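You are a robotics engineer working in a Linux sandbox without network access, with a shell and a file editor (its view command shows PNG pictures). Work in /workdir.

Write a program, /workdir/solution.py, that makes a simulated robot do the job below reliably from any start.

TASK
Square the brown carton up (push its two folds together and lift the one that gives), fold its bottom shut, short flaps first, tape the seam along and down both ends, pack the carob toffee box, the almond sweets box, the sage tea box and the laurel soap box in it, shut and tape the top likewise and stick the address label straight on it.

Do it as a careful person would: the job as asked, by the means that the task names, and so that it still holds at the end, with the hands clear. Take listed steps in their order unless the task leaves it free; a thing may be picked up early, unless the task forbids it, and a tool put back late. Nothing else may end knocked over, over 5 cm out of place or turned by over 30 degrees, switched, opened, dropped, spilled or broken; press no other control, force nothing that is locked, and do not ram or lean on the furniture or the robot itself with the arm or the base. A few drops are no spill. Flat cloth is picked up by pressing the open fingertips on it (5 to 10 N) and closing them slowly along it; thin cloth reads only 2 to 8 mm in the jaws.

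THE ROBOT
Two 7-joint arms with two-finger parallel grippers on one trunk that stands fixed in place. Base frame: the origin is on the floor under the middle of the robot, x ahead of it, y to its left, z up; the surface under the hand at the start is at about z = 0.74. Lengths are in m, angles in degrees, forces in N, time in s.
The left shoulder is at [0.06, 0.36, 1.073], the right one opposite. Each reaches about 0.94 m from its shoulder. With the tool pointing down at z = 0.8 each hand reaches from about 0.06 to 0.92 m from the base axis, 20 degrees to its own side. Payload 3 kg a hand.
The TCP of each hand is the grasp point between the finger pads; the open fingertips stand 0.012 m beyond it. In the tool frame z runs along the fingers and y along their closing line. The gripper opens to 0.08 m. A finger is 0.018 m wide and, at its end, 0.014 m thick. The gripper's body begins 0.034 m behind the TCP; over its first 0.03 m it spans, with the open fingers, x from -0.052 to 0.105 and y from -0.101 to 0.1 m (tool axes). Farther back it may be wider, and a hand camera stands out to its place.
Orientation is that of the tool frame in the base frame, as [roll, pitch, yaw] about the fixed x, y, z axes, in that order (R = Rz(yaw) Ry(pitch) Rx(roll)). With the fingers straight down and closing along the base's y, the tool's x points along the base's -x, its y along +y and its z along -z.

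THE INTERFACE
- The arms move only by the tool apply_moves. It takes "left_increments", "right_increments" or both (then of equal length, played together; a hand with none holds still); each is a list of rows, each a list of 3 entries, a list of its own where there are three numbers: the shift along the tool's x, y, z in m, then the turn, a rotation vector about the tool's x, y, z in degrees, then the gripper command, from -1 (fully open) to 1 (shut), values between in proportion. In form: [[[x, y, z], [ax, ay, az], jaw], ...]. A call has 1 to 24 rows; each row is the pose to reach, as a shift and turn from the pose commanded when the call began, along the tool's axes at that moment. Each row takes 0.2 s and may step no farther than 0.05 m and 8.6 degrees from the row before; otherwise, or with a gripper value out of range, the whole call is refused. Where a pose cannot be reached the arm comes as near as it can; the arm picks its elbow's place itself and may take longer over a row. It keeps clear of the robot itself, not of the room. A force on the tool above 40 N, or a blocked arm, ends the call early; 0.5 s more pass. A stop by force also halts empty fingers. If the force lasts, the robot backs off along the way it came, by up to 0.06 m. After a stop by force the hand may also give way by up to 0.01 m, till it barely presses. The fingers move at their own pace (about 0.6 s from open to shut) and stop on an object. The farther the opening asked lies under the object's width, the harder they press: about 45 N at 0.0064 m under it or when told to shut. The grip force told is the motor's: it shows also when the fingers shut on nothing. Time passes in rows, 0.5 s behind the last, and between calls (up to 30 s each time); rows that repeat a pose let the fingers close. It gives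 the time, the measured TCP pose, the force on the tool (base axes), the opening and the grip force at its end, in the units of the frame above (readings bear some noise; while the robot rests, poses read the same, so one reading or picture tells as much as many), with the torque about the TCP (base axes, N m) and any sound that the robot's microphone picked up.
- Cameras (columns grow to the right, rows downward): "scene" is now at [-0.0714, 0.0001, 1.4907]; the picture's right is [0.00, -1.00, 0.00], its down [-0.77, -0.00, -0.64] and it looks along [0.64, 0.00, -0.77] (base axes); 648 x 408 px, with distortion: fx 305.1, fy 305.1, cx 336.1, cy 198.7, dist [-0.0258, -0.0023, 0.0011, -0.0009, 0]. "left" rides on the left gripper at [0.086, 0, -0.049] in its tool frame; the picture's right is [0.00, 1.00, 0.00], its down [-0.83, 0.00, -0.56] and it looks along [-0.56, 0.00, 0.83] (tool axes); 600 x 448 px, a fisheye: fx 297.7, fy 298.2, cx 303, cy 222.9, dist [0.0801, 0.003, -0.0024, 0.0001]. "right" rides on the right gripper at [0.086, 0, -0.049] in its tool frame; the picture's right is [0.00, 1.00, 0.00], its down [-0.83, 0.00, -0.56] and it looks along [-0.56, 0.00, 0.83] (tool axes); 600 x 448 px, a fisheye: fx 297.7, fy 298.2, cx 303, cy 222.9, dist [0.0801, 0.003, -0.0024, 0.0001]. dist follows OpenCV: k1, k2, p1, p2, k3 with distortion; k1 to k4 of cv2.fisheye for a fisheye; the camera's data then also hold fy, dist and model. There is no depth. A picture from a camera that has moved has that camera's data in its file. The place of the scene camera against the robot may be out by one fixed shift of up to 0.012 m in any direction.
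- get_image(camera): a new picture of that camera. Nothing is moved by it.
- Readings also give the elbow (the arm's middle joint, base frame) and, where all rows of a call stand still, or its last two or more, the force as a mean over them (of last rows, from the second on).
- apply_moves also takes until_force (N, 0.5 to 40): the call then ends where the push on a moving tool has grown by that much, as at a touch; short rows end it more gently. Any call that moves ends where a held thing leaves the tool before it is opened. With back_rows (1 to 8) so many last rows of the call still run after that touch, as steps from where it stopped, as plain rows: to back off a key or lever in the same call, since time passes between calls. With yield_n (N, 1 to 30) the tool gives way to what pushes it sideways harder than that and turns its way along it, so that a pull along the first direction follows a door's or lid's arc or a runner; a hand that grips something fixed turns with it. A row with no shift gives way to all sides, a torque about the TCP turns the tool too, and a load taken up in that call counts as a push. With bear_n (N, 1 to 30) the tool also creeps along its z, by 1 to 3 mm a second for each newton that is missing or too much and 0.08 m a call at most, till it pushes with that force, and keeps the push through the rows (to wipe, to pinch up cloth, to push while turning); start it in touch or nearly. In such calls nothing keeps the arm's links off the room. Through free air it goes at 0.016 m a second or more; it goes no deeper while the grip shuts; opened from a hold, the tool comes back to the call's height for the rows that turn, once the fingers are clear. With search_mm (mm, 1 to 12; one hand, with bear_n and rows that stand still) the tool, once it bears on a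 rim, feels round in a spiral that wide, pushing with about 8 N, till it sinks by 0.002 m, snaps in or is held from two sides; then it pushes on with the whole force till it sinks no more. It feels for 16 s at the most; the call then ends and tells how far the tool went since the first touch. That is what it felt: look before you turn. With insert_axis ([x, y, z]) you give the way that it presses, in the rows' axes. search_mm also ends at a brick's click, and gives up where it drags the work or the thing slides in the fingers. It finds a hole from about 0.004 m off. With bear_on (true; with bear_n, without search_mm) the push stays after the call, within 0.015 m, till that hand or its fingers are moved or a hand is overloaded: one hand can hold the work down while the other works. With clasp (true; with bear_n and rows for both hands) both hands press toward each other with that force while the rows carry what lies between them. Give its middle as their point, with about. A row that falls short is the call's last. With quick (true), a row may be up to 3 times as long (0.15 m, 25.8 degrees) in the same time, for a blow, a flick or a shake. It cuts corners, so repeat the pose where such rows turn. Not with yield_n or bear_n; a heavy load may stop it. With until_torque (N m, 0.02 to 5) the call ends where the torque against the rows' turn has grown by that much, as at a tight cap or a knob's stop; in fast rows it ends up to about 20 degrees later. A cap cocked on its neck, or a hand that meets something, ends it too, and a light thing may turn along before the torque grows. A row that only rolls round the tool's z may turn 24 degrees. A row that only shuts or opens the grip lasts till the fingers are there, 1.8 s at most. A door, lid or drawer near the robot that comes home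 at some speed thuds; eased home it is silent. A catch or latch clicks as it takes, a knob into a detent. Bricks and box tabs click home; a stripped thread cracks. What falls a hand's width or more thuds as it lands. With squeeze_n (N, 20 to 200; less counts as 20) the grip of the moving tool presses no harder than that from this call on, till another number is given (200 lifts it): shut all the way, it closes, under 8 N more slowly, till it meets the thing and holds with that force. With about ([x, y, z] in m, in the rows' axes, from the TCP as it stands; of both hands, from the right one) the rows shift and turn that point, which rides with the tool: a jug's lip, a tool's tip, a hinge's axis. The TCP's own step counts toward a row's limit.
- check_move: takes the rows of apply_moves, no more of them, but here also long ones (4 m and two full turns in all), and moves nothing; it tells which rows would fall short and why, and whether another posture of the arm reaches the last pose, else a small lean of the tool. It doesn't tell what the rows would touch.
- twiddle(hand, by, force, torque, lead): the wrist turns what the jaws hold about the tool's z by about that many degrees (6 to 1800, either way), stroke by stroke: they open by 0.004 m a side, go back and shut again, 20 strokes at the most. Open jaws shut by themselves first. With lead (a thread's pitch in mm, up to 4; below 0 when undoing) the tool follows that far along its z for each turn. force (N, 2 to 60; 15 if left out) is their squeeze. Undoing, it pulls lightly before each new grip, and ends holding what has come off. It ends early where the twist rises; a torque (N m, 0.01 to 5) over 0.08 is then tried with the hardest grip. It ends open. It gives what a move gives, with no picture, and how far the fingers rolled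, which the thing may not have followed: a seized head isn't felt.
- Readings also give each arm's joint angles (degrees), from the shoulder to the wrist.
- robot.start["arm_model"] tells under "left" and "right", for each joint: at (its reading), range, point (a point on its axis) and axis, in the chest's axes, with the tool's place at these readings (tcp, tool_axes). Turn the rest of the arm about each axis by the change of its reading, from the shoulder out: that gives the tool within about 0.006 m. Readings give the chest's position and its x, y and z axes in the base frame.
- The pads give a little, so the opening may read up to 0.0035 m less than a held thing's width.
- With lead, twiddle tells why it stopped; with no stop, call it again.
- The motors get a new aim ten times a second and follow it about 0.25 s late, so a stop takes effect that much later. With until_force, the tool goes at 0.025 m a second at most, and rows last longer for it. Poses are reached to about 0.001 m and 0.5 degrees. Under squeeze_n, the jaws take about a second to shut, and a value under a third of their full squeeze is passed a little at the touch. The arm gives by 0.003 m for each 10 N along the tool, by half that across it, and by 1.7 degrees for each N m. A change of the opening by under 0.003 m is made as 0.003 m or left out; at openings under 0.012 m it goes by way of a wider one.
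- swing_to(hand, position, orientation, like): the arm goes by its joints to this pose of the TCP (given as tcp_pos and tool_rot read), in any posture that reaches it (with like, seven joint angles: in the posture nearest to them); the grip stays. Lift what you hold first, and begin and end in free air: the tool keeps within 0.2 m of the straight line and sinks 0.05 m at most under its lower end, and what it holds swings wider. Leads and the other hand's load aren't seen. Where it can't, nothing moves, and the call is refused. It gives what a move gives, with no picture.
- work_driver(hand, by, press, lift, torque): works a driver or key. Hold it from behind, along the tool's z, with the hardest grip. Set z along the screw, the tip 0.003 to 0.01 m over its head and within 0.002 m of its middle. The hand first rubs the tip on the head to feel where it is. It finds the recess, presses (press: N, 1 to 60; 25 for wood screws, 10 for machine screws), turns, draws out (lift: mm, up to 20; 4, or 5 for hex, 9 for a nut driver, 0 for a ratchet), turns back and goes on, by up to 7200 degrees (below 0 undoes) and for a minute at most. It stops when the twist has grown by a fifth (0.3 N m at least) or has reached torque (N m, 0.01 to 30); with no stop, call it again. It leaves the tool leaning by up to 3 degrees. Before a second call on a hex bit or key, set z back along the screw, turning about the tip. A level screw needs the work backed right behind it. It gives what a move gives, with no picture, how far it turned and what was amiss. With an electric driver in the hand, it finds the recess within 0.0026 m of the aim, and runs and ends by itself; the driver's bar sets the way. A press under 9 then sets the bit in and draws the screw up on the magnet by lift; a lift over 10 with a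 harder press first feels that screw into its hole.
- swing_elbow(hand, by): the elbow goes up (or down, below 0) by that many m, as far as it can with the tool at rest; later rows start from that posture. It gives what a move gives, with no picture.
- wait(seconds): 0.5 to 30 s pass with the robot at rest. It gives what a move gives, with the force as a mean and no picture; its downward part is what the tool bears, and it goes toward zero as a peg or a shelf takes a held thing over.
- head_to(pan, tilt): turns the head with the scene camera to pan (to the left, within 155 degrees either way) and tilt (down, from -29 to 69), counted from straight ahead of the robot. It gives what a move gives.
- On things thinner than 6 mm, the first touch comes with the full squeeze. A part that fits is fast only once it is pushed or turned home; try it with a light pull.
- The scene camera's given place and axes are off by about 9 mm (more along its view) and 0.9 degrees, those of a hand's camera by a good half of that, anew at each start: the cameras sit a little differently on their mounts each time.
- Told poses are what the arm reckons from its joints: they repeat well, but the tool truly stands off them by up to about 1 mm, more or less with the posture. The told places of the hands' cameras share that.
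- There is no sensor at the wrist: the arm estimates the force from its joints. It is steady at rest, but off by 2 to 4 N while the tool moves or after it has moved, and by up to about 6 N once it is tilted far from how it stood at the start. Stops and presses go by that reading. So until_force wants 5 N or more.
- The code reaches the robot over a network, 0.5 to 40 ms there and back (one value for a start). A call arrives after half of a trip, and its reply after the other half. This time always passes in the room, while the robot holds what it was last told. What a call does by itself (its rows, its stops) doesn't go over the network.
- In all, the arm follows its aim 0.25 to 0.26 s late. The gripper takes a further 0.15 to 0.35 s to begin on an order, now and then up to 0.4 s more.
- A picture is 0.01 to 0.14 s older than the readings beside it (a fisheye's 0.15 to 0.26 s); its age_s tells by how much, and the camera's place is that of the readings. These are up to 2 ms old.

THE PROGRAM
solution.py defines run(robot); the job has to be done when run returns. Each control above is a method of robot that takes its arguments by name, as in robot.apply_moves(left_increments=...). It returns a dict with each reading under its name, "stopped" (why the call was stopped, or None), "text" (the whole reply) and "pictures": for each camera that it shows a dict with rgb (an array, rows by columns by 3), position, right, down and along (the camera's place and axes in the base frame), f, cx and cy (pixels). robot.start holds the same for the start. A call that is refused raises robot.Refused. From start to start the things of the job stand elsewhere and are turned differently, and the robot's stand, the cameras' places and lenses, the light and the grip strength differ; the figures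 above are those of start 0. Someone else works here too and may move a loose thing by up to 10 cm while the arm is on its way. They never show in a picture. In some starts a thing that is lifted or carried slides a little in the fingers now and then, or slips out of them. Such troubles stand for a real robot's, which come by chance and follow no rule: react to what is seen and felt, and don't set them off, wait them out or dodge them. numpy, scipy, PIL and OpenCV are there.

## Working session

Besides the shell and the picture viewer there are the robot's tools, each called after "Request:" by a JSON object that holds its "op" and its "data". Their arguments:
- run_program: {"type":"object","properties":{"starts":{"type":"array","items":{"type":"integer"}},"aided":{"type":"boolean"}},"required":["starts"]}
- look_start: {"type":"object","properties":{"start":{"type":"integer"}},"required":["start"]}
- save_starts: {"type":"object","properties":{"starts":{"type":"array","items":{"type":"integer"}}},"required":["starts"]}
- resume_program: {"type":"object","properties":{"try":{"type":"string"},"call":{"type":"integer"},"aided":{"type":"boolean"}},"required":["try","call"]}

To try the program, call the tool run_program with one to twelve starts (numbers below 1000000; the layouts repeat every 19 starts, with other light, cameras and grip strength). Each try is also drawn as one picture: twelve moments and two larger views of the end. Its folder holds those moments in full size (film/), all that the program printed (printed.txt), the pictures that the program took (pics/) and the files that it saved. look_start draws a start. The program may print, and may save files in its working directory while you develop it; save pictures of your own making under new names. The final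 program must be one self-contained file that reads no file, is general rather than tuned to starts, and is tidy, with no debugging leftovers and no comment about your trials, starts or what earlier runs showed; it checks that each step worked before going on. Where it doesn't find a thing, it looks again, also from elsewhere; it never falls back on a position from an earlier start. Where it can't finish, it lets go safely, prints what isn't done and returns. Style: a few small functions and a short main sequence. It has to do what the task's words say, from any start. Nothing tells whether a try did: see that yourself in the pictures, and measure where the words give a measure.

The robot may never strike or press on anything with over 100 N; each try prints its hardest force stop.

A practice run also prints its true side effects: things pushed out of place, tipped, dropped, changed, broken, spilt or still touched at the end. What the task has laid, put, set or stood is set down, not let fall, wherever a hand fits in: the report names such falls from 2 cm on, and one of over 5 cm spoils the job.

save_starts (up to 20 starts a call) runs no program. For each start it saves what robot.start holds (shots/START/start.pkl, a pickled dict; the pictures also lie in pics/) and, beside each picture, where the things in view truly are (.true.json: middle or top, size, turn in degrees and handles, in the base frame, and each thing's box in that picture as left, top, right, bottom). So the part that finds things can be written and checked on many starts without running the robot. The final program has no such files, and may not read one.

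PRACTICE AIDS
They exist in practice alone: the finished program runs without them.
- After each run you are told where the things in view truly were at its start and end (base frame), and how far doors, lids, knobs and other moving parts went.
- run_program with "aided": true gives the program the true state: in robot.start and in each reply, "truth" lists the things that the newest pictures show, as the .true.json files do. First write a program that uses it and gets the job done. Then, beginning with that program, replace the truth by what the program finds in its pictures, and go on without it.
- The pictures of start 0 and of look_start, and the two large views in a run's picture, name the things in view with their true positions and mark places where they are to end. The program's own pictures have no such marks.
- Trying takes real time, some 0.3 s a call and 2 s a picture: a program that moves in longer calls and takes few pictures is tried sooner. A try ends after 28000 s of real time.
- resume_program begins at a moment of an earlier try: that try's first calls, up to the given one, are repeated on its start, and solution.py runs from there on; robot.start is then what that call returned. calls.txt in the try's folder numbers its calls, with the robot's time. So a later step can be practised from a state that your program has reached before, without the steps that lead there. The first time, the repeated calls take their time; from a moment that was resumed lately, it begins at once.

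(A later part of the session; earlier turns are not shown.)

Request:
{"op": "run_program", "data": {"starts": [157,158,159,160,161,162,163,164,165,167,168,170]}}

```text
start 157: the program ran to its end; ended at 1004 s after 640 calls; force stops 0; side effects: none; picture: runs/132_start157/film.png
truly, at the start (base frame, m): brown carton middle [0.362, -0.209, 0.742], turned -68.0 degrees; carob toffee box middle [0.306, 0.054, 0.756], turned 44.0 degrees; brown carton inside top [0.326, -0.223, 0.818], turned -68.0 degrees; almond sweets box middle [0.49, 0.23, 0.758], turned 71.0 degrees; sage tea box middle [0.429, -0.015, 0.76], turned 95.0 degrees; laurel soap box middle [0.456, 0.093, 0.755], turned 122.0 degrees; address label middle [0.593, 0.069, 0.815], turned -79.0 degrees; brown carton back top flap middle [0.496, -0.316, 0.751], turned to 0.0 degrees (shut 90.0, open 0.0); brown carton back wall middle [0.419, -0.348, 0.751], turned to 178.0 degrees (shut 90.0, open 0.0); brown carton front top flap middle [0.44, -0.177, 0.742], turned to 0.0 degrees (shut 90.0, open 0.0); brown carton left top flap middle [0.427, -0.155, 0.748], turned to 0.0 degrees (shut 90.0, open 0.0); brown carton left wall middle [0.353, -0.185, 0.748], turned to 2.0 degrees (shut 90.0, open 0.0); brown carton back bottom flap middle [0.341, -0.379, 0.751], turned to 0.0 degrees (shut 90.0, open 0.0); brown carton front bottom flap middle [0.285, -0.24, 0.742], turned to 0.0 degrees (shut 90.0, open 0.0); brown carton left bottom flap middle [0.279, -0.215, 0.748], turned to 0.0 degrees (shut 90.0, open 0.0); label feeder middle [0.619, 0.074, 0.777], turned -79.0 degrees
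truly, at the end (base frame, m): brown carton middle [0.396, -0.103, 0.787], turned 39.0 degrees; address label middle [0.472, -0.185, 0.835], turned 131.0 degrees; red tape gun middle [0.464, -0.53, 0.769], turned 7.0 degrees; brown carton back top flap middle [0.474, -0.188, 0.833], turned to 90.3 degrees (shut 90.0, open 0.0); brown carton left top flap middle [0.397, -0.2, 0.829], turned to 89.9 degrees (shut 90.0, open 0.0)
truly, parts that move: brown carton back top flap turns from 90 (shut) to 0 (open) degrees: 0 at the start, -67.1 to 90.3 on the way, 90.3 at the end; brown carton back wall turns from 90 (shut) to 0 (open) degrees: 178 at the start, 46.5 to 178 on the way, 92.6 at the end; brown carton front top flap turns from 90 (shut) to 0 (open) degrees: 0 at the start, -62.8 to 90.3 on the way, 90.2 at the end; brown carton left top flap turns from 90 (shut) to 0 (open) degrees: 0 at the start, 0 to 90.2 on the way, 89.9 at the end; brown carton left wall turns from 90 (shut) to 0 (open) degrees: 2 at the start, 2 to 133.5 on the way, 87.4 at the end; brown carton back bottom flap turns from 90 (shut) to 0 (open) degrees: 0 at the start, -45 to 90.3 on the way, 90 at the end; brown carton front bottom flap turns from 90 (shut) to 0 (open) degrees: 0 at the start, -45.5 to 90.3 on the way, 90 at the end; brown carton left bottom flap turns from 90 (shut) to 0 (open) degrees: 0 at the start, -0.3 to 107.6 on the way, 89.7 at the end

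start 158: the program ran to its end; ended at 968 s after 632 calls; force stops 0; side effects: none; picture: runs/132_start158/film.png
truly, at the start (base frame, m): brown carton middle [0.59, -0.213, 0.742], turned -79.0 degrees; carob toffee box middle [0.449, 0.021, 0.756], turned -71.0 degrees; brown carton inside top [0.551, -0.221, 0.818], turned -79.0 degrees; almond sweets box middle [0.53, 0.2, 0.758], turned -133.0 degrees; sage tea box middle [0.613, -0.042, 0.76], turned 147.0 degrees; laurel soap box middle [0.554, 0.068, 0.755], turned -16.0 degrees; address label middle [0.75, -0.03, 0.815], turned -81.0 degrees; brown carton back bottom flap middle [0.536, -0.376, 0.751], turned to 0.0 degrees (shut 90.0, open 0.0); brown carton front bottom flap middle [0.507, -0.229, 0.742], turned to 0.0 degrees (shut 90.0, open 0.0); brown carton left bottom flap middle [0.507, -0.204, 0.748], turned to 0.0 degrees (shut 90.0, open 0.0); brown carton back wall middle [0.618, -0.36, 0.751], turned to 178.0 degrees (shut 90.0, open 0.0); brown carton left wall middle [0.585, -0.189, 0.748], turned to 2.0 degrees (shut 90.0, open 0.0); brown carton back top flap middle [0.701, -0.344, 0.751], turned to 0.0 degrees (shut 90.0, open 0.0); brown carton left top flap middle [0.664, -0.173, 0.748], turned to 0.0 degrees (shut 90.0, open 0.0); brown carton front top flap middle [0.672, -0.197, 0.742], turned to 0.0 degrees (shut 90.0, open 0.0); label feeder middle [0.775, -0.026, 0.777], turned -81.0 degrees
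truly, at the end (base frame, m): brown carton middle [0.431, -0.17, 0.787], turned 37.0 degrees; address label middle [0.462, -0.201, 0.835], turned 127.0 degrees; brown carton left top flap middle [0.428, -0.267, 0.829], turned to 89.8 degrees (shut 90.0, open 0.0); brown carton back top flap middle [0.506, -0.259, 0.833], turned to 90.1 degrees (shut 90.0, open 0.0); brown carton back wall middle [0.529, -0.289, 0.787], turned to 92.5 degrees (shut 90.0, open 0.0); red tape gun middle [0.611, -0.626, 0.769], turned -12.0 degrees; brown carton left wall middle [0.399, -0.291, 0.787], turned to 87.5 degrees (shut 90.0, open 0.0); brown carton front top flap middle [0.454, -0.201, 0.833], turned to 90.1 degrees (shut 90.0, open 0.0); brown carton right top flap middle [0.532, -0.193, 0.829], turned to 89.8 degrees (shut 90.0, open 0.0)
truly, parts that move: brown carton back bottom flap turns from 90 (shut) to 0 (open) degrees: 0 at the start, -45.7 to 90.3 on the way, 90 at the end; brown carton front bottom flap turns from 90 (shut) to 0 (open) degrees: 0 at the start, -44.9 to 90.3 on the way, 90.1 at the end; brown carton left bottom flap turns from 90 (shut) to 0 (open) degrees: 0 at the start, -0.3 to 106.4 on the way, 89.7 at the end; brown carton back wall turns from 90 (shut) to 0 (open) degrees: 178 at the start, 46.1 to 178 on the way, 92.5 at the end; brown carton left wall turns from 90 (shut) to 0 (open) degrees: 2 at the start, 2 to 133.9 on the way, 87.5 at the end; brown carton back top flap turns from 90 (shut) to 0 (open) degrees: 0 at the start, -73.2 to 90.2 on the way, 90.1 at the end; brown carton left top flap turns from 90 (shut) to 0 (open) degrees: 0 at the start, 0 to 92.8 on the way, 89.8 at the end; brown carton front top flap turns from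 90 (shut) to 0 (open) degrees: 0 at the start, -67.7 to 90.2 on the way, 90.1 at the end

start 159: the program ran to its end; ended at 1043 s after 659 calls; force stops 0; side effects: none; picture: runs/132_start159/film.png
truly, at the start (base frame, m): carob toffee box middle [0.38, 0.117, 0.756], turned -91.0 degrees; brown carton inside top [0.588, -0.158, 0.818], turned 177.0 degrees; almond sweets box middle [0.371, 0.218, 0.758], turned -93.0 degrees; sage tea box middle [0.556, 0.21, 0.76], turned 173.0 degrees; laurel soap box middle [0.469, 0.004, 0.755], turned -49.0 degrees; address label middle [0.635, 0.08, 0.815], turned -90.0 degrees; brown carton back top flap middle [0.432, -0.273, 0.751], turned to 0.0 degrees (shut 90.0, open 0.0); brown carton back wall middle [0.436, -0.189, 0.751], turned to 178.0 degrees (shut 90.0, open 0.0); brown carton back bottom flap middle [0.441, -0.106, 0.751], turned to 0.0 degrees (shut 90.0, open 0.0); label feeder middle [0.661, 0.08, 0.777], turned -90.0 degrees; brown carton front top flap middle [0.582, -0.281, 0.742], turned to 0.0 degrees (shut 90.0, open 0.0); brown carton right bottom flap middle [0.416, -0.108, 0.744], turned to -0.0 degrees (shut 90.0, open 0.0); brown carton left top flap middle [0.607, -0.278, 0.748], turned to 0.0 degrees (shut 90.0, open 0.0); brown carton left wall middle [0.611, -0.199, 0.748], turned to 2.0 degrees (shut 90.0, open 0.0); brown carton front bottom flap middle [0.591, -0.114, 0.742], turned to 0.0 degrees (shut 90.0, open 0.0); brown carton left bottom flap middle [0.615, -0.119, 0.748], turned to 0.0 degrees (shut 90.0, open 0.0)
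truly, at the end (base frame, m): brown carton middle [0.394, -0.109, 0.787], turned 45.0 degrees; address label middle [0.476, -0.186, 0.835], turned 135.0 degrees; red tape gun middle [0.549, -0.555, 0.769], turned 11.0 degrees; brown carton left top flap middle [0.404, -0.205, 0.829], turned to 89.9 degrees (shut 90.0, open 0.0); brown carton back top flap middle [0.48, -0.187, 0.833], turned to 90.2 degrees (shut 90.0, open 0.0)
truly, parts that move: brown carton back top flap turns from 90 (shut) to 0 (open) degrees: 0 at the start, -69 to 90.4 on the way, 90.2 at the end; brown carton back wall turns from 90 (shut) to 0 (open) degrees: 178 at the start, 46.3 to 178 on the way, 92.4 at the end; brown carton back bottom flap turns from 90 (shut) to 0 (open) degrees: 0 at the start, -45.9 to 90.3 on the way, 90 at the end; brown carton front top flap turns from 90 (shut) to 0 (open) degrees: 0 at the start, -63.6 to 90.3 on the way, 90.2 at the end; brown carton right bottom flap turns from 90 (shut) to 0 (open) degrees: -0 at the start, -0.4 to 108.2 on the way, 89.7 at the end; brown carton left top flap turns from 90 (shut) to 0 (open) degrees: 0 at the start, 0 to 92.6 on the way, 89.9 at the end; brown carton left wall turns from 90 (shut) to 0 (open) degrees: 2 at the start, 2 to 133.7 on the way, 87.6 at the end; brown carton front bottom flap turns from 90 (shut) to 0 (open) degrees: 0 at the start, -45.1 to 90.3 on the way, 90.1 at the end
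a move was stopped (stopped in row 4 (left hand): the held thing left the tool; the commanded pose is now the measured one)

start 160: the program ran to its end; ended at 1077 s after 682 calls; force stops 1, the hardest at 47 N; side effects: none; picture: runs/132_start160/film.png
truly, at the start (base frame, m): brown carton middle [0.485, -0.14, 0.742], turned -119.0 degrees; carob toffee box middle [0.36, 0.062, 0.756], turned -75.0 degrees; brown carton inside top [0.451, -0.121, 0.818], turned -119.0 degrees; almond sweets box middle [0.424, 0.171, 0.758], turned 0.0 degrees; sage tea box middle [0.429, 0.303, 0.76], turned -130.0 degrees; laurel soap box middle [0.499, 0.069, 0.755], turned -133.0 degrees; address label middle [0.605, 0.061, 0.815], turned -87.0 degrees; brown carton back top flap middle [0.485, -0.312, 0.751], turned to 0.0 degrees (shut 90.0, open 0.0); brown carton front top flap middle [0.558, -0.181, 0.742], turned to 0.0 degrees (shut 90.0, open 0.0); brown carton left top flap middle [0.567, -0.158, 0.748], turned to 0.0 degrees (shut 90.0, open 0.0); brown carton back wall middle [0.412, -0.271, 0.751], turned to 178.0 degrees (shut 90.0, open 0.0); label feeder middle [0.631, 0.062, 0.777], turned -87.0 degrees; brown carton left wall middle [0.497, -0.118, 0.748], turned to 2.0 degrees (shut 90.0, open 0.0); red tape gun middle [0.54, -0.533, 0.769], turned -4.0 degrees; brown carton back bottom flap middle [0.339, -0.23, 0.751], turned to 0.0 degrees (shut 90.0, open 0.0); leaflet middle [0.81, -0.105, 0.873], turned -91.0 degrees
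truly, at the end (base frame, m): brown carton middle [0.417, -0.092, 0.787], turned 34.0 degrees; address label middle [0.484, -0.188, 0.835], turned 124.0 degrees; red tape gun middle [0.542, -0.532, 0.769], turned -4.0 degrees; brown carton back top flap middle [0.487, -0.185, 0.833], turned to 90.3 degrees (shut 90.0, open 0.0)
truly, parts that move: brown carton back top flap turns from 90 (shut) to 0 (open) degrees: 0 at the start, -67.8 to 90.3 on the way, 90.3 at the end; brown carton front top flap turns from 90 (shut) to 0 (open) degrees: 0 at the start, -61.7 to 90.3 on the way, 90.3 at the end; brown carton left top flap turns from 90 (shut) to 0 (open) degrees: 0 at the start, 0 to 91.6 on the way, 89.9 at the end; brown carton back wall turns from 90 (shut) to 0 (open) degrees: 178 at the start, 45.9 to 178 on the way, 92.4 at the end; brown carton left wall turns from 90 (shut) to 0 (open) degrees: 2 at the start, 2 to 134.1 on the way, 87.6 at the end; brown carton back bottom flap turns from 90 (shut) to 0 (open) degrees: 0 at the start, -45.2 to 90.3 on the way, 90 at the end; brown carton left bottom flap turns from 90 (shut) to 0 (open) degrees: 0 at the start, 0 to 107.2 on the way, 89.7 at the end; brown carton front bottom flap turns from 90 (shut) to 0 (open) degrees: 0 at the start, -45.2 to 90.3 on the way, 90 at the end
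a move was stopped (stopped in row 6 (right hand): the force on the tool passed its limit at 47 N (the readings are from after the stop); the commanded pose is now the measured one)

start 161: the program ran to its end; ended at 1535 s after 898 calls; force stops 0; side effects: none; picture: runs/132_start161/film.png
truly, at the start (base frame, m): brown carton middle [0.385, -0.112, 0.742], turned -72.0 degrees; carob toffee box middle [0.375, 0.104, 0.756], turned 130.0 degrees; brown carton inside top [0.348, -0.124, 0.818], turned -72.0 degrees; almond sweets box middle [0.346, 0.261, 0.758], turned -72.0 degrees; sage tea box middle [0.552, 0.095, 0.76], turned 80.0 degrees; laurel soap box middle [0.452, 0.246, 0.755], turned 108.0 degrees; address label middle [0.586, 0.231, 0.815], turned -101.0 degrees; label feeder middle [0.612, 0.226, 0.777], turned -101.0 degrees; brown carton back top flap middle [0.512, -0.228, 0.751], turned to 0.0 degrees (shut 90.0, open 0.0); brown carton back wall middle [0.432, -0.254, 0.751], turned to 178.0 degrees (shut 90.0, open 0.0); brown carton front top flap middle [0.465, -0.085, 0.742], turned to 0.0 degrees (shut 90.0, open 0.0); brown carton left top flap middle [0.453, -0.063, 0.748], turned to 0.0 degrees (shut 90.0, open 0.0); brown carton left wall middle [0.377, -0.088, 0.748], turned to 2.0 degrees (shut 90.0, open 0.0); brown carton back bottom flap middle [0.353, -0.28, 0.751], turned to 0.0 degrees (shut 90.0, open 0.0); brown carton left bottom flap middle [0.301, -0.113, 0.748], turned to 0.0 degrees (shut 90.0, open 0.0); brown carton front bottom flap middle [0.306, -0.138, 0.742], turned to 0.0 degrees (shut 90.0, open 0.0)
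truly, at the end (base frame, m): brown carton middle [0.411, -0.017, 0.787], turned 37.0 degrees; address label middle [0.437, -0.047, 0.835], turned 128.0 degrees; red tape gun middle [0.499, -0.412, 0.769], turned 33.0 degrees
truly, parts that move: brown carton back top flap turns from 90 (shut) to 0 (open) degrees: 0 at the start, -66.7 to 90.3 on the way, 90.3 at the end; brown carton back wall turns from 90 (shut) to 0 (open) degrees: 178 at the start, 45.8 to 178 on the way, 92.4 at the end; brown carton front top flap turns from 90 (shut) to 0 (open) degrees: 0 at the start, -65.5 to 90.3 on the way, 90.3 at the end; brown carton left top flap turns from 90 (shut) to 0 (open) degrees: 0 at the start, 0 to 91 on the way, 89.9 at the end; brown carton left wall turns from 90 (shut) to 0 (open) degrees: 2 at the start, 2 to 134.2 on the way, 87.5 at the end; brown carton back bottom flap turns from 90 (shut) to 0 (open) degrees: 0 at the start, -44.9 to 90.3 on the way, 90 at the end; brown carton left bottom flap turns from 90 (shut) to 0 (open) degrees: 0 at the start, -0.3 to 108.6 on the way, 89.7 at the end; brown carton front bottom flap turns from 90 (shut) to 0 (open) degrees: 0 at the start, -45.7 to 90.3 on the way, 90.1 at the end
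a move was stopped (stopped in row 3 (left hand): the held thing left the tool; the commanded pose is now the measured one)
a move was stopped (stopped in row 11 (right hand): the held thing left the tool; the commanded pose is now the measured one)
a move was stopped (stopped in row 13 (right hand): the held thing left the tool; the commanded pose is now the measured one)
a move was stopped (stopped in row 3 (right hand): the held thing left the tool; the commanded pose is now the measured one)
a move was stopped (stopped in row 12 (right hand): the held thing left the tool; the commanded pose is now the measured one)

start 162: the program ran to its end; ended at 1047 s after 714 calls; force stops 0; side effects: pp almond was dropped, not set down; picture: runs/132_start162/film.png
truly, at the start (base frame, m): brown carton middle [0.416, -0.182, 0.742], turned -20.0 degrees; carob toffee box middle [0.502, 0.068, 0.756], turned -11.0 degrees; brown carton inside top [0.403, -0.219, 0.818], turned -20.0 degrees; almond sweets box middle [0.393, 0.173, 0.758], turned -2.0 degrees; sage tea box middle [0.381, 0.028, 0.76], turned -57.0 degrees; laurel soap box middle [0.513, 0.166, 0.755], turned 71.0 degrees; address label middle [0.631, 0.048, 0.815], turned -74.0 degrees; brown carton back bottom flap middle [0.528, -0.313, 0.751], turned to 0.0 degrees (shut 90.0, open 0.0); label feeder middle [0.656, 0.055, 0.777], turned -74.0 degrees; brown carton back wall middle [0.557, -0.234, 0.751], turned to 178.0 degrees (shut 90.0, open 0.0); brown carton front bottom flap middle [0.387, -0.261, 0.742], turned to 0.0 degrees (shut 90.0, open 0.0); brown carton back top flap middle [0.586, -0.156, 0.751], turned to 0.0 degrees (shut 90.0, open 0.0); brown carton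 left bottom flap middle [0.365, -0.248, 0.748], turned to 0.0 degrees (shut 90.0, open 0.0); red tape gun middle [0.479, -0.515, 0.769], turned -4.0 degrees; brown carton right top flap middle [0.608, -0.168, 0.744], turned to -0.0 degrees (shut 90.0, open 0.0); brown carton left wall middle [0.393, -0.173, 0.748], turned to 2.0 degrees (shut 90.0, open 0.0)
truly, at the end (base frame, m): brown carton middle [0.407, -0.137, 0.787], turned 38.0 degrees; carob toffee box middle [0.427, -0.224, 0.763], turned 37.0 degrees; brown carton inside top [0.454, -0.198, 0.748], turned 38.0 degrees; almond sweets box middle [0.485, -0.196, 0.785], turned -144.0 degrees; sage tea box middle [0.46, 0.3, 0.76], turned 0.0 degrees; laurel soap box middle [0.513, 0.166, 0.755], turned 71.0 degrees; address label middle [0.631, 0.048, 0.815], turned -74.0 degrees; brown carton back top flap middle [0.522, -0.277, 0.86], turned to -46.0 degrees (shut 90.0, open 0.0); red tape gun middle [0.481, -0.515, 0.769], turned -2.0 degrees; brown carton left top flap middle [0.376, -0.258, 0.867], turned to 1.3 degrees (shut 90.0, open 0.0); brown carton back wall middle [0.506, -0.255, 0.787], turned to 92.4 degrees (shut 90.0, open 0.0); brown carton left wall middle [0.376, -0.259, 0.787], turned to 87.6 degrees (shut 90.0, open 0.0)
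truly, parts that move: brown carton back bottom flap turns from 90 (shut) to 0 (open) degrees: 0 at the start, -46 to 90.3 on the way, 90.2 at the end; brown carton back wall turns from 90 (shut) to 0 (open) degrees: 178 at the start, 46.1 to 178 on the way, 92.4 at the end; brown carton front bottom flap turns from 90 (shut) to 0 (open) degrees: 0 at the start, -45 to 90.3 on the way, 90.1 at the end; brown carton back top flap turns from 90 (shut) to 0 (open) degrees: 0 at the start, -65.4 to 7.2 on the way, -46 at the end; brown carton left bottom flap turns from 90 (shut) to 0 (open) degrees: 0 at the start, -0.1 to 106.7 on the way, 89.7 at the end; brown carton right top flap turns from 90 (shut) to 0 (open) degrees: -0 at the start, -0.1 to -0 on the way, -0.1 at the end; brown carton left wall turns from 90 (shut) to 0 (open) degrees: 2 at the start, 2 to 133.9 on the way, 87.6 at the end; brown carton front top flap turns from 90 (shut) to 0 (open) degrees: 0 at the start, -61 to 1.8 on the way, -45.1 at the end
a move was stopped (stopped in row 16 (left hand): the held thing left the tool; the commanded pose is now the measured one)
the almond sweets box is nowhere to be seen
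the almond sweets box is nowhere to be seen
the almond sweets box is nowhere to be seen
the almond sweets box is nowhere to be seen
the almond sweets box is nowhere to be seen
the almond sweets box is nowhere to be seen
Not done: pack, recentre, fold short flaps, fold long flaps, tape, stow gun, stick label, inspect label

start 163: the program ran to its end; ended at 1169 s after 717 calls; force stops 0; side effects: none; picture: runs/132_start163/film.png
truly, at the start (base frame, m): brown carton middle [0.361, -0.209, 0.742], turned -4.0 degrees; carob toffee box middle [0.318, 0.047, 0.756], turned 163.0 degrees; brown carton inside top [0.359, -0.248, 0.818], turned -4.0 degrees; almond sweets box middle [0.304, 0.174, 0.758], turned 144.0 degrees; sage tea box middle [0.423, -0.002, 0.76], turned -170.0 degrees; laurel soap box middle [0.412, 0.171, 0.755], turned -77.0 degrees; address label middle [0.59, 0.021, 0.815], turned -82.0 degrees; red tape gun middle [0.439, -0.521, 0.769], turned 3.0 degrees; brown carton back bottom flap middle [0.505, -0.303, 0.751], turned to 0.0 degrees (shut 90.0, open 0.0); label feeder middle [0.616, 0.024, 0.777], turned -82.0 degrees; brown carton back wall middle [0.511, -0.219, 0.751], turned to 178.0 degrees (shut 90.0, open 0.0); brown carton front bottom flap middle [0.355, -0.292, 0.742], turned to 0.0 degrees (shut 90.0, open 0.0); brown carton left bottom flap middle [0.331, -0.287, 0.748], turned to 0.0 degrees (shut 90.0, open 0.0); leaflet middle [0.829, -0.227, 0.873], turned -92.0 degrees; brown carton right top flap middle [0.542, -0.141, 0.744], turned to -0.0 degrees (shut 90.0, open 0.0); brown carton back top flap middle [0.517, -0.136, 0.751], turned to 0.0 degrees (shut 90.0, open 0.0)
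truly, at the end (base frame, m): brown carton middle [0.405, -0.134, 0.787], turned 37.0 degrees; address label middle [0.477, -0.223, 0.835], turned 127.0 degrees; red tape gun middle [0.444, -0.523, 0.769], turned 3.0 degrees; brown carton back top flap middle [0.479, -0.222, 0.833], turned to 90.2 degrees (shut 90.0, open 0.0); brown carton left top flap middle [0.402, -0.231, 0.829], turned to 89.9 degrees (shut 90.0, open 0.0); brown carton back wall middle [0.502, -0.253, 0.787], turned to 92.5 degrees (shut 90.0, open 0.0); brown carton left wall middle [0.372, -0.255, 0.787], turned to 87.5 degrees (shut 90.0, open 0.0)
truly, parts that move: brown carton back bottom flap turns from 90 (shut) to 0 (open) degrees: 0 at the start, -45.5 to 90.3 on the way, 90 at the end; brown carton back wall turns from 90 (shut) to 0 (open) degrees: 178 at the start, 46.1 to 178 on the way, 92.5 at the end; brown carton front bottom flap turns from 90 (shut) to 0 (open) degrees: 0 at the start, -45 to 90.3 on the way, 90.1 at the end; brown carton left bottom flap turns from 90 (shut) to 0 (open) degrees: 0 at the start, 0 to 106.3 on the way, 89.7 at the end; brown carton right top flap turns from 90 (shut) to 0 (open) degrees: -0 at the start, -0 to 89.9 on the way, 89.9 at the end; brown carton back top flap turns from 90 (shut) to 0 (open) degrees: 0 at the start, -70.5 to 90.3 on the way, 90.2 at the end; brown carton left wall turns from 90 (shut) to 0 (open) degrees: 2 at the start, 2 to 133.9 on the way, 87.5 at the end; brown carton left top flap turns from 90 (shut) to 0 (open) degrees: 0 at the start, 0 to 91.2 on the way, 89.9 at the end
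a move was stopped (stopped in row 6 (left hand): the held thing left the tool; the commanded pose is now the measured one)
a move was stopped (stopped in row 1 (right hand): the held thing left the tool; the commanded pose is now the measured one)
a move was stopped (stopped in row 7 (right hand): the held thing left the tool; the commanded pose is now the measured one)

start 164: the program ran to its end; ended at 1110 s after 667 calls; force stops 0; side effects: none; picture: runs/132_start164/film.png
truly, at the start (base frame, m): brown carton middle [0.587, -0.189, 0.742], turned -70.0 degrees; carob toffee box middle [0.486, 0.011, 0.756], turned -21.0 degrees; brown carton inside top [0.55, -0.202, 0.818], turned -70.0 degrees; almond sweets box middle [0.39, 0.108, 0.758], turned 156.0 degrees; sage tea box middle [0.546, 0.127, 0.76], turned 172.0 degrees; laurel soap box middle [0.657, 0.19, 0.755], turned -46.0 degrees; address label middle [0.684, 0.038, 0.815], turned -104.0 degrees; label feeder middle [0.71, 0.032, 0.777], turned -104.0 degrees; brown carton back bottom flap middle [0.559, -0.358, 0.751], turned to 0.0 degrees (shut 90.0, open 0.0); brown carton back wall middle [0.638, -0.33, 0.751], turned to 178.0 degrees (shut 90.0, open 0.0); brown carton front bottom flap middle [0.508, -0.217, 0.742], turned to 0.0 degrees (shut 90.0, open 0.0); brown carton left bottom flap middle [0.503, -0.192, 0.748], turned to 0.0 degrees (shut 90.0, open 0.0); brown carton back top flap middle [0.717, -0.302, 0.751], turned to 0.0 degrees (shut 90.0, open 0.0); brown carton left wall middle [0.579, -0.165, 0.748], turned to 2.0 degrees (shut 90.0, open 0.0); red tape gun middle [0.638, -0.582, 0.769], turned -11.0 degrees; brown carton front top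 flap middle [0.666, -0.161, 0.742], turned to 0.0 degrees (shut 90.0, open 0.0)
truly, at the end (base frame, m): brown carton middle [0.426, -0.114, 0.787], turned 33.0 degrees; address label middle [0.684, 0.039, 0.815], turned -104.0 degrees; brown carton back top flap middle [0.498, -0.217, 0.859], turned to 47.8 degrees (shut 90.0, open 0.0); brown carton left top flap middle [0.415, -0.211, 0.83], turned to 88.2 degrees (shut 90.0, open 0.0); brown carton back wall middle [0.513, -0.241, 0.787], turned to 92.2 degrees (shut 90.0, open 0.0)
truly, parts that move: brown carton back bottom flap turns from 90 (shut) to 0 (open) degrees: 0 at the start, -44.7 to 90.3 on the way, 90.1 at the end; brown carton back wall turns from 90 (shut) to 0 (open) degrees: 178 at the start, 46.2 to 178 on the way, 92.2 at the end; brown carton front bottom flap turns from 90 (shut) to 0 (open) degrees: 0 at the start, -44.5 to 90.3 on the way, 90.1 at the end; brown carton left bottom flap turns from 90 (shut) to 0 (open) degrees: 0 at the start, -0.2 to 107.3 on the way, 89.8 at the end; brown carton back top flap turns from 90 (shut) to 0 (open) degrees: 0 at the start, -66.5 to 90 on the way, 47.8 at the end; brown carton left wall turns from 90 (shut) to 0 (open) degrees: 2 at the start, 2 to 133.8 on the way, 87.8 at the end; brown carton front top flap turns from 90 (shut) to 0 (open) degrees: 0 at the start, -59.4 to 87.8 on the way, 38.5 at the end; brown carton left top flap turns from 90 (shut) to 0 (open) degrees: 0 at the start, 0 to 90.8 on the way, 88.2 at the end
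a move was stopped (stopped in row 9 (right hand): the held thing left the tool; the commanded pose is now the measured one)
a move was stopped (stopped in row 9 (right hand): the held thing left the tool; the commanded pose is now the measured one)
a move was stopped (stopped in row 11 (right hand): the held thing left the tool; the commanded pose is now the measured one)
the arms find no way to their next place
the tape gun cannot be laid the right way up
the tape gun cannot be laid the right way up
the tape gun cannot be laid the right way up
Not done: tape, stow gun, stick label, inspect label

start 165: the program ran to its end; ended at 1091 s after 672 calls; force stops 0; side effects: none; picture: runs/132_start165/film.png
truly, at the start (base frame, m): brown carton middle [0.445, -0.181, 0.742], turned -68.0 degrees; carob toffee box middle [0.333, 0.019, 0.756], turned -92.0 degrees; brown carton inside top [0.408, -0.196, 0.818], turned -68.0 degrees; almond sweets box middle [0.386, 0.112, 0.758], turned -11.0 degrees; sage tea box middle [0.476, 0.089, 0.76], turned -80.0 degrees; laurel soap box middle [0.479, 0.218, 0.755], turned 46.0 degrees; address label middle [0.599, 0.181, 0.815], turned -89.0 degrees; label feeder middle [0.625, 0.182, 0.777], turned -89.0 degrees; brown carton back wall middle [0.501, -0.32, 0.751], turned to 178.0 degrees (shut 90.0, open 0.0); brown carton back top flap middle [0.579, -0.288, 0.751], turned to 0.0 degrees (shut 90.0, open 0.0); red tape gun middle [0.551, -0.544, 0.769], turned 2.0 degrees; brown carton back bottom flap middle [0.424, -0.351, 0.751], turned to 0.0 degrees (shut 90.0, open 0.0); brown carton front top flap middle [0.523, -0.149, 0.742], turned to 0.0 degrees (shut 90.0, open 0.0); brown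 carton left wall middle [0.436, -0.158, 0.748], turned to 2.0 degrees (shut 90.0, open 0.0); brown carton left top flap middle [0.51, -0.128, 0.748], turned to 0.0 degrees (shut 90.0, open 0.0); leaflet middle [0.859, -0.22, 0.873], turned -74.0 degrees
truly, at the end (base frame, m): brown carton middle [0.404, -0.1, 0.787], turned 38.0 degrees; address label middle [0.479, -0.186, 0.835], turned 127.0 degrees; red tape gun middle [0.556, -0.542, 0.769], turned 2.0 degrees; brown carton back top flap middle [0.479, -0.188, 0.833], turned to 90.2 degrees (shut 90.0, open 0.0); brown carton left top flap middle [0.402, -0.197, 0.829], turned to 89.9 degrees (shut 90.0, open 0.0)
truly, parts that move: brown carton back wall turns from 90 (shut) to 0 (open) degrees: 178 at the start, 45.9 to 178 on the way, 92.4 at the end; brown carton back top flap turns from 90 (shut) to 0 (open) degrees: 0 at the start, -68.9 to 90.3 on the way, 90.2 at the end; brown carton back bottom flap turns from 90 (shut) to 0 (open) degrees: 0 at the start, -45.5 to 90.3 on the way, 90 at the end; brown carton front top flap turns from 90 (shut) to 0 (open) degrees: 0 at the start, -57.7 to 90.3 on the way, 90.2 at the end; brown carton left wall turns from 90 (shut) to 0 (open) degrees: 2 at the start, 2 to 134.1 on the way, 87.6 at the end; brown carton left top flap turns from 90 (shut) to 0 (open) degrees: 0 at the start, 0 to 91.8 on the way, 89.9 at the end; brown carton front bottom flap turns from 90 (shut) to 0 (open) degrees: 0 at the start, -44.8 to 90.3 on the way, 90 at the end; brown carton left bottom flap turns from 90 (shut) to 0 (open) degrees: 0 at the start, -0.5 to 105.4 on the way, 89.7 at the end

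start 167: the program ran to its end; ended at 1004 s after 643 calls; force stops 0; side effects: none; picture: runs/132_start167/film.png
truly, at the start (base frame, m): brown carton middle [0.39, -0.27, 0.742], turned -105.0 degrees; carob toffee box middle [0.43, 0.043, 0.756], turned 35.0 degrees; brown carton inside top [0.351, -0.26, 0.818], turned -105.0 degrees; almond sweets box middle [0.3, 0.066, 0.758], turned -98.0 degrees; sage tea box middle [0.474, 0.188, 0.76], turned -8.0 degrees; laurel soap box middle [0.409, -0.061, 0.755], turned 44.0 degrees; address label middle [0.586, -0.063, 0.815], turned -90.0 degrees; brown carton back top flap middle [0.432, -0.437, 0.751], turned to 0.0 degrees (shut 90.0, open 0.0); brown carton back wall middle [0.351, -0.415, 0.751], turned to 178.0 degrees (shut 90.0, open 0.0); label feeder middle [0.612, -0.063, 0.777], turned -90.0 degrees; brown carton back bottom flap middle [0.27, -0.393, 0.751], turned to 0.0 degrees (shut 90.0, open 0.0); brown carton front top flap middle [0.47, -0.292, 0.742], turned to 0.0 degrees (shut 90.0, open 0.0); brown carton left top flap middle [0.473, -0.267, 0.748], turned to 0.0 degrees (shut 90.0, open 0.0); brown carton left wall middle [0.396, -0.246, 0.748], turned to 2.0 degrees (shut 90.0, open 0.0); brown carton front bottom flap middle [0.309, -0.248, 0.742], turned to 0.0 degrees (shut 90.0, open 0.0); brown carton left bottom flap middle [0.319, -0.225, 0.748], turned to 0.0 degrees (shut 90.0, open 0.0)
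truly, at the end (base frame, m): brown carton middle [0.407, -0.215, 0.787], turned 37.0 degrees; address label middle [0.479, -0.305, 0.835], turned 127.0 degrees; brown carton back top flap middle [0.482, -0.303, 0.833], turned to 90.3 degrees (shut 90.0, open 0.0); brown carton left top flap middle [0.404, -0.312, 0.829], turned to 89.9 degrees (shut 90.0, open 0.0); red tape gun middle [0.529, -0.622, 0.769], turned 22.0 degrees; brown carton back wall middle [0.505, -0.334, 0.787], turned to 92.5 degrees (shut 90.0, open 0.0); brown carton left wall middle [0.375, -0.336, 0.787], turned to 87.5 degrees (shut 90.0, open 0.0); brown carton front top flap middle [0.43, -0.246, 0.833], turned to 90.2 degrees (shut 90.0, open 0.0); brown carton right top flap middle [0.508, -0.237, 0.829], turned to 89.9 degrees (shut 90.0, open 0.0)
truly, parts that move: brown carton back top flap turns from 90 (shut) to 0 (open) degrees: 0 at the start, -63.8 to 90.3 on the way, 90.3 at the end; brown carton back wall turns from 90 (shut) to 0 (open) degrees: 178 at the start, 46.1 to 178 on the way, 92.5 at the end; brown carton back bottom flap turns from 90 (shut) to 0 (open) degrees: 0 at the start, -45.2 to 90.3 on the way, 90 at the end; brown carton front top flap turns from 90 (shut) to 0 (open) degrees: 0 at the start, -59.2 to 90.3 on the way, 90.2 at the end; brown carton left top flap turns from 90 (shut) to 0 (open) degrees: 0 at the start, 0 to 91.6 on the way, 89.9 at the end; brown carton left wall turns from 90 (shut) to 0 (open) degrees: 2 at the start, 2 to 133.9 on the way, 87.5 at the end; brown carton front bottom flap turns from 90 (shut) to 0 (open) degrees: 0 at the start, -44.9 to 90.3 on the way, 90 at the end; brown carton left bottom flap turns from 90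 (shut) to 0 (open) degrees: 0 at the start, -0.3 to 107.7 on the way, 89.7 at the end
the label has stayed on its feeder

start 168: the program ran to its end; ended at 1062 s after 687 calls; force stops 0; side effects: none; picture: runs/132_start168/film.png
truly, at the start (base frame, m): brown carton middle [0.42, -0.182, 0.742], turned 21.0 degrees; carob toffee box middle [0.34, 0.122, 0.756], turned -115.0 degrees; brown carton inside top [0.434, -0.219, 0.818], turned 21.0 degrees; almond sweets box middle [0.371, 0.275, 0.758], turned -60.0 degrees; sage tea box middle [0.534, 0.132, 0.76], turned -4.0 degrees; laurel soap box middle [0.437, 0.084, 0.755], turned 119.0 degrees; address label middle [0.493, 0.287, 0.815], turned -57.0 degrees; brown carton left bottom flap middle [0.425, -0.266, 0.748], turned to 0.0 degrees (shut 90.0, open 0.0); brown carton front bottom flap middle [0.45, -0.26, 0.742], turned to 0.0 degrees (shut 90.0, open 0.0); label feeder middle [0.515, 0.301, 0.777], turned -57.0 degrees; brown carton back bottom flap middle [0.59, -0.207, 0.751], turned to 0.0 degrees (shut 90.0, open 0.0); brown carton left wall middle [0.396, -0.191, 0.748], turned to 2.0 degrees (shut 90.0, open 0.0); brown carton back wall middle [0.56, -0.128, 0.751], turned to 178.0 degrees (shut 90.0, open 0.0); red tape gun middle [0.6, -0.467, 0.769], turned -8.0 degrees; brown carton left top flap middle [0.368, -0.116, 0.748], turned to 0.0 degrees (shut 90.0, open 0.0); brown carton front top flap middle [0.39, -0.104, 0.742], turned to 0.0 degrees (shut 90.0, open 0.0)
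truly, at the end (base frame, m): brown carton middle [0.419, -0.089, 0.787], turned 35.0 degrees; address label middle [0.486, -0.181, 0.835], turned 125.0 degrees; red tape gun middle [0.605, -0.467, 0.769], turned -8.0 degrees; label feeder middle [0.515, 0.301, 0.777], turned -57.0 degrees; brown carton back top flap middle [0.49, -0.18, 0.833], turned to 90.3 degrees (shut 90.0, open 0.0)
truly, parts that move: brown carton left bottom flap turns from 90 (shut) to 0 (open) degrees: 0 at the start, -0.2 to 107.2 on the way, 89.7 at the end; brown carton front bottom flap turns from 90 (shut) to 0 (open) degrees: 0 at the start, -44.7 to 90.3 on the way, 90.1 at the end; brown carton back bottom flap turns from 90 (shut) to 0 (open) degrees: 0 at the start, -45.9 to 90.3 on the way, 90 at the end; brown carton left wall turns from 90 (shut) to 0 (open) degrees: 2 at the start, 2 to 133.4 on the way, 87.6 at the end; brown carton back wall turns from 90 (shut) to 0 (open) degrees: 178 at the start, 46.6 to 178 on the way, 92.4 at the end; brown carton left top flap turns from 90 (shut) to 0 (open) degrees: 0 at the start, 0 to 92.4 on the way, 89.9 at the end; brown carton front top flap turns from 90 (shut) to 0 (open) degrees: 0 at the start, -67.3 to 90.3 on the way, 90.2 at the end; brown carton back top flap turns from 90 (shut) to 0 (open) degrees: 0 at the start, -69.3 to 90.3 on the way, 90.3 at the end
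a move was stopped (stopped in row 4 (left hand): the held thing left the tool; the commanded pose is now the measured one)

start 170: the program ran to its end; ended at 1209 s after 773 calls; force stops 0; side effects: none; picture: runs/132_start170/film.png
truly, at the start (base frame, m): brown carton middle [0.532, -0.261, 0.742], turned -42.0 degrees; carob toffee box middle [0.454, -0.063, 0.756], turned -156.0 degrees; brown carton inside top [0.506, -0.29, 0.818], turned -42.0 degrees; almond sweets box middle [0.413, 0.045, 0.758], turned 173.0 degrees; sage tea box middle [0.566, -0.042, 0.76], turned -150.0 degrees; laurel soap box middle [0.522, 0.07, 0.755], turned -30.0 degrees; address label middle [0.695, 0.067, 0.815], turned -116.0 degrees; brown carton back bottom flap middle [0.587, -0.424, 0.751], turned to 0.0 degrees (shut 90.0, open 0.0); brown carton left bottom flap middle [0.46, -0.303, 0.748], turned to 0.0 degrees (shut 90.0, open 0.0); brown carton front bottom flap middle [0.476, -0.323, 0.742], turned to 0.0 degrees (shut 90.0, open 0.0); red tape gun middle [0.55, -0.567, 0.769], turned 8.0 degrees; brown carton back wall middle [0.643, -0.362, 0.751], turned to 178.0 degrees (shut 90.0, open 0.0); brown carton left wall middle [0.514, -0.244, 0.748], turned to 2.0 degrees (shut 90.0, open 0.0); brown carton left top flap middle [0.568, -0.185, 0.748], turned to 0.0 degrees (shut 90.0, open 0.0); brown carton back top flap middle [0.7, -0.3, 0.751], turned to 0.0 degrees (shut 90.0, open 0.0); brown carton front top flap middle [0.589, -0.199, 0.742], turned to 0.0 degrees (shut 90.0, open 0.0)
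truly, at the end (base frame, m): brown carton middle [0.409, -0.094, 0.787], turned 37.0 degrees; address label middle [0.487, -0.179, 0.835], turned 127.0 degrees; red tape gun middle [0.557, -0.564, 0.769], turned 9.0 degrees; brown carton back top flap middle [0.484, -0.182, 0.833], turned to 90.2 degrees (shut 90.0, open 0.0); brown carton left top flap middle [0.407, -0.191, 0.829], turned to 89.9 degrees (shut 90.0, open 0.0)
truly, parts that move: brown carton back bottom flap turns from 90 (shut) to 0 (open) degrees: 0 at the start, -45.9 to 90.3 on the way, 90 at the end; brown carton left bottom flap turns from 90 (shut) to 0 (open) degrees: 0 at the start, 0 to 107.7 on the way, 89.7 at the end; brown carton front bottom flap turns from 90 (shut) to 0 (open) degrees: 0 at the start, -45.5 to 90.3 on the way, 90 at the end; brown carton back wall turns from 90 (shut) to 0 (open) degrees: 178 at the start, 47.1 to 178 on the way, 92.4 at the end; brown carton left wall turns from 90 (shut) to 0 (open) degrees: 2 at the start, 2 to 132.9 on the way, 87.6 at the end; brown carton left top flap turns from 90 (shut) to 0 (open) degrees: 0 at the start, 0 to 91.2 on the way, 89.9 at the end; brown carton back top flap turns from 90 (shut) to 0 (open) degrees: 0 at the start, -67.6 to 90.3 on the way, 90.2 at the end; brown carton front top flap turns from 90 (shut) to 0 (open) degrees: 0 at the start, -62.9 to 90.3 on the way, 90.2 at the end
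a move was stopped (stopped in row 7 (left hand): the held thing left the tool; the commanded pose is now the measured one)
a move was stopped (stopped in row 8 (right hand): the held thing left the tool; the commanded pose is now the measured one)
a move was stopped (stopped in row 5 (right hand): the held thing left the tool; the commanded pose is now the measured one)
```

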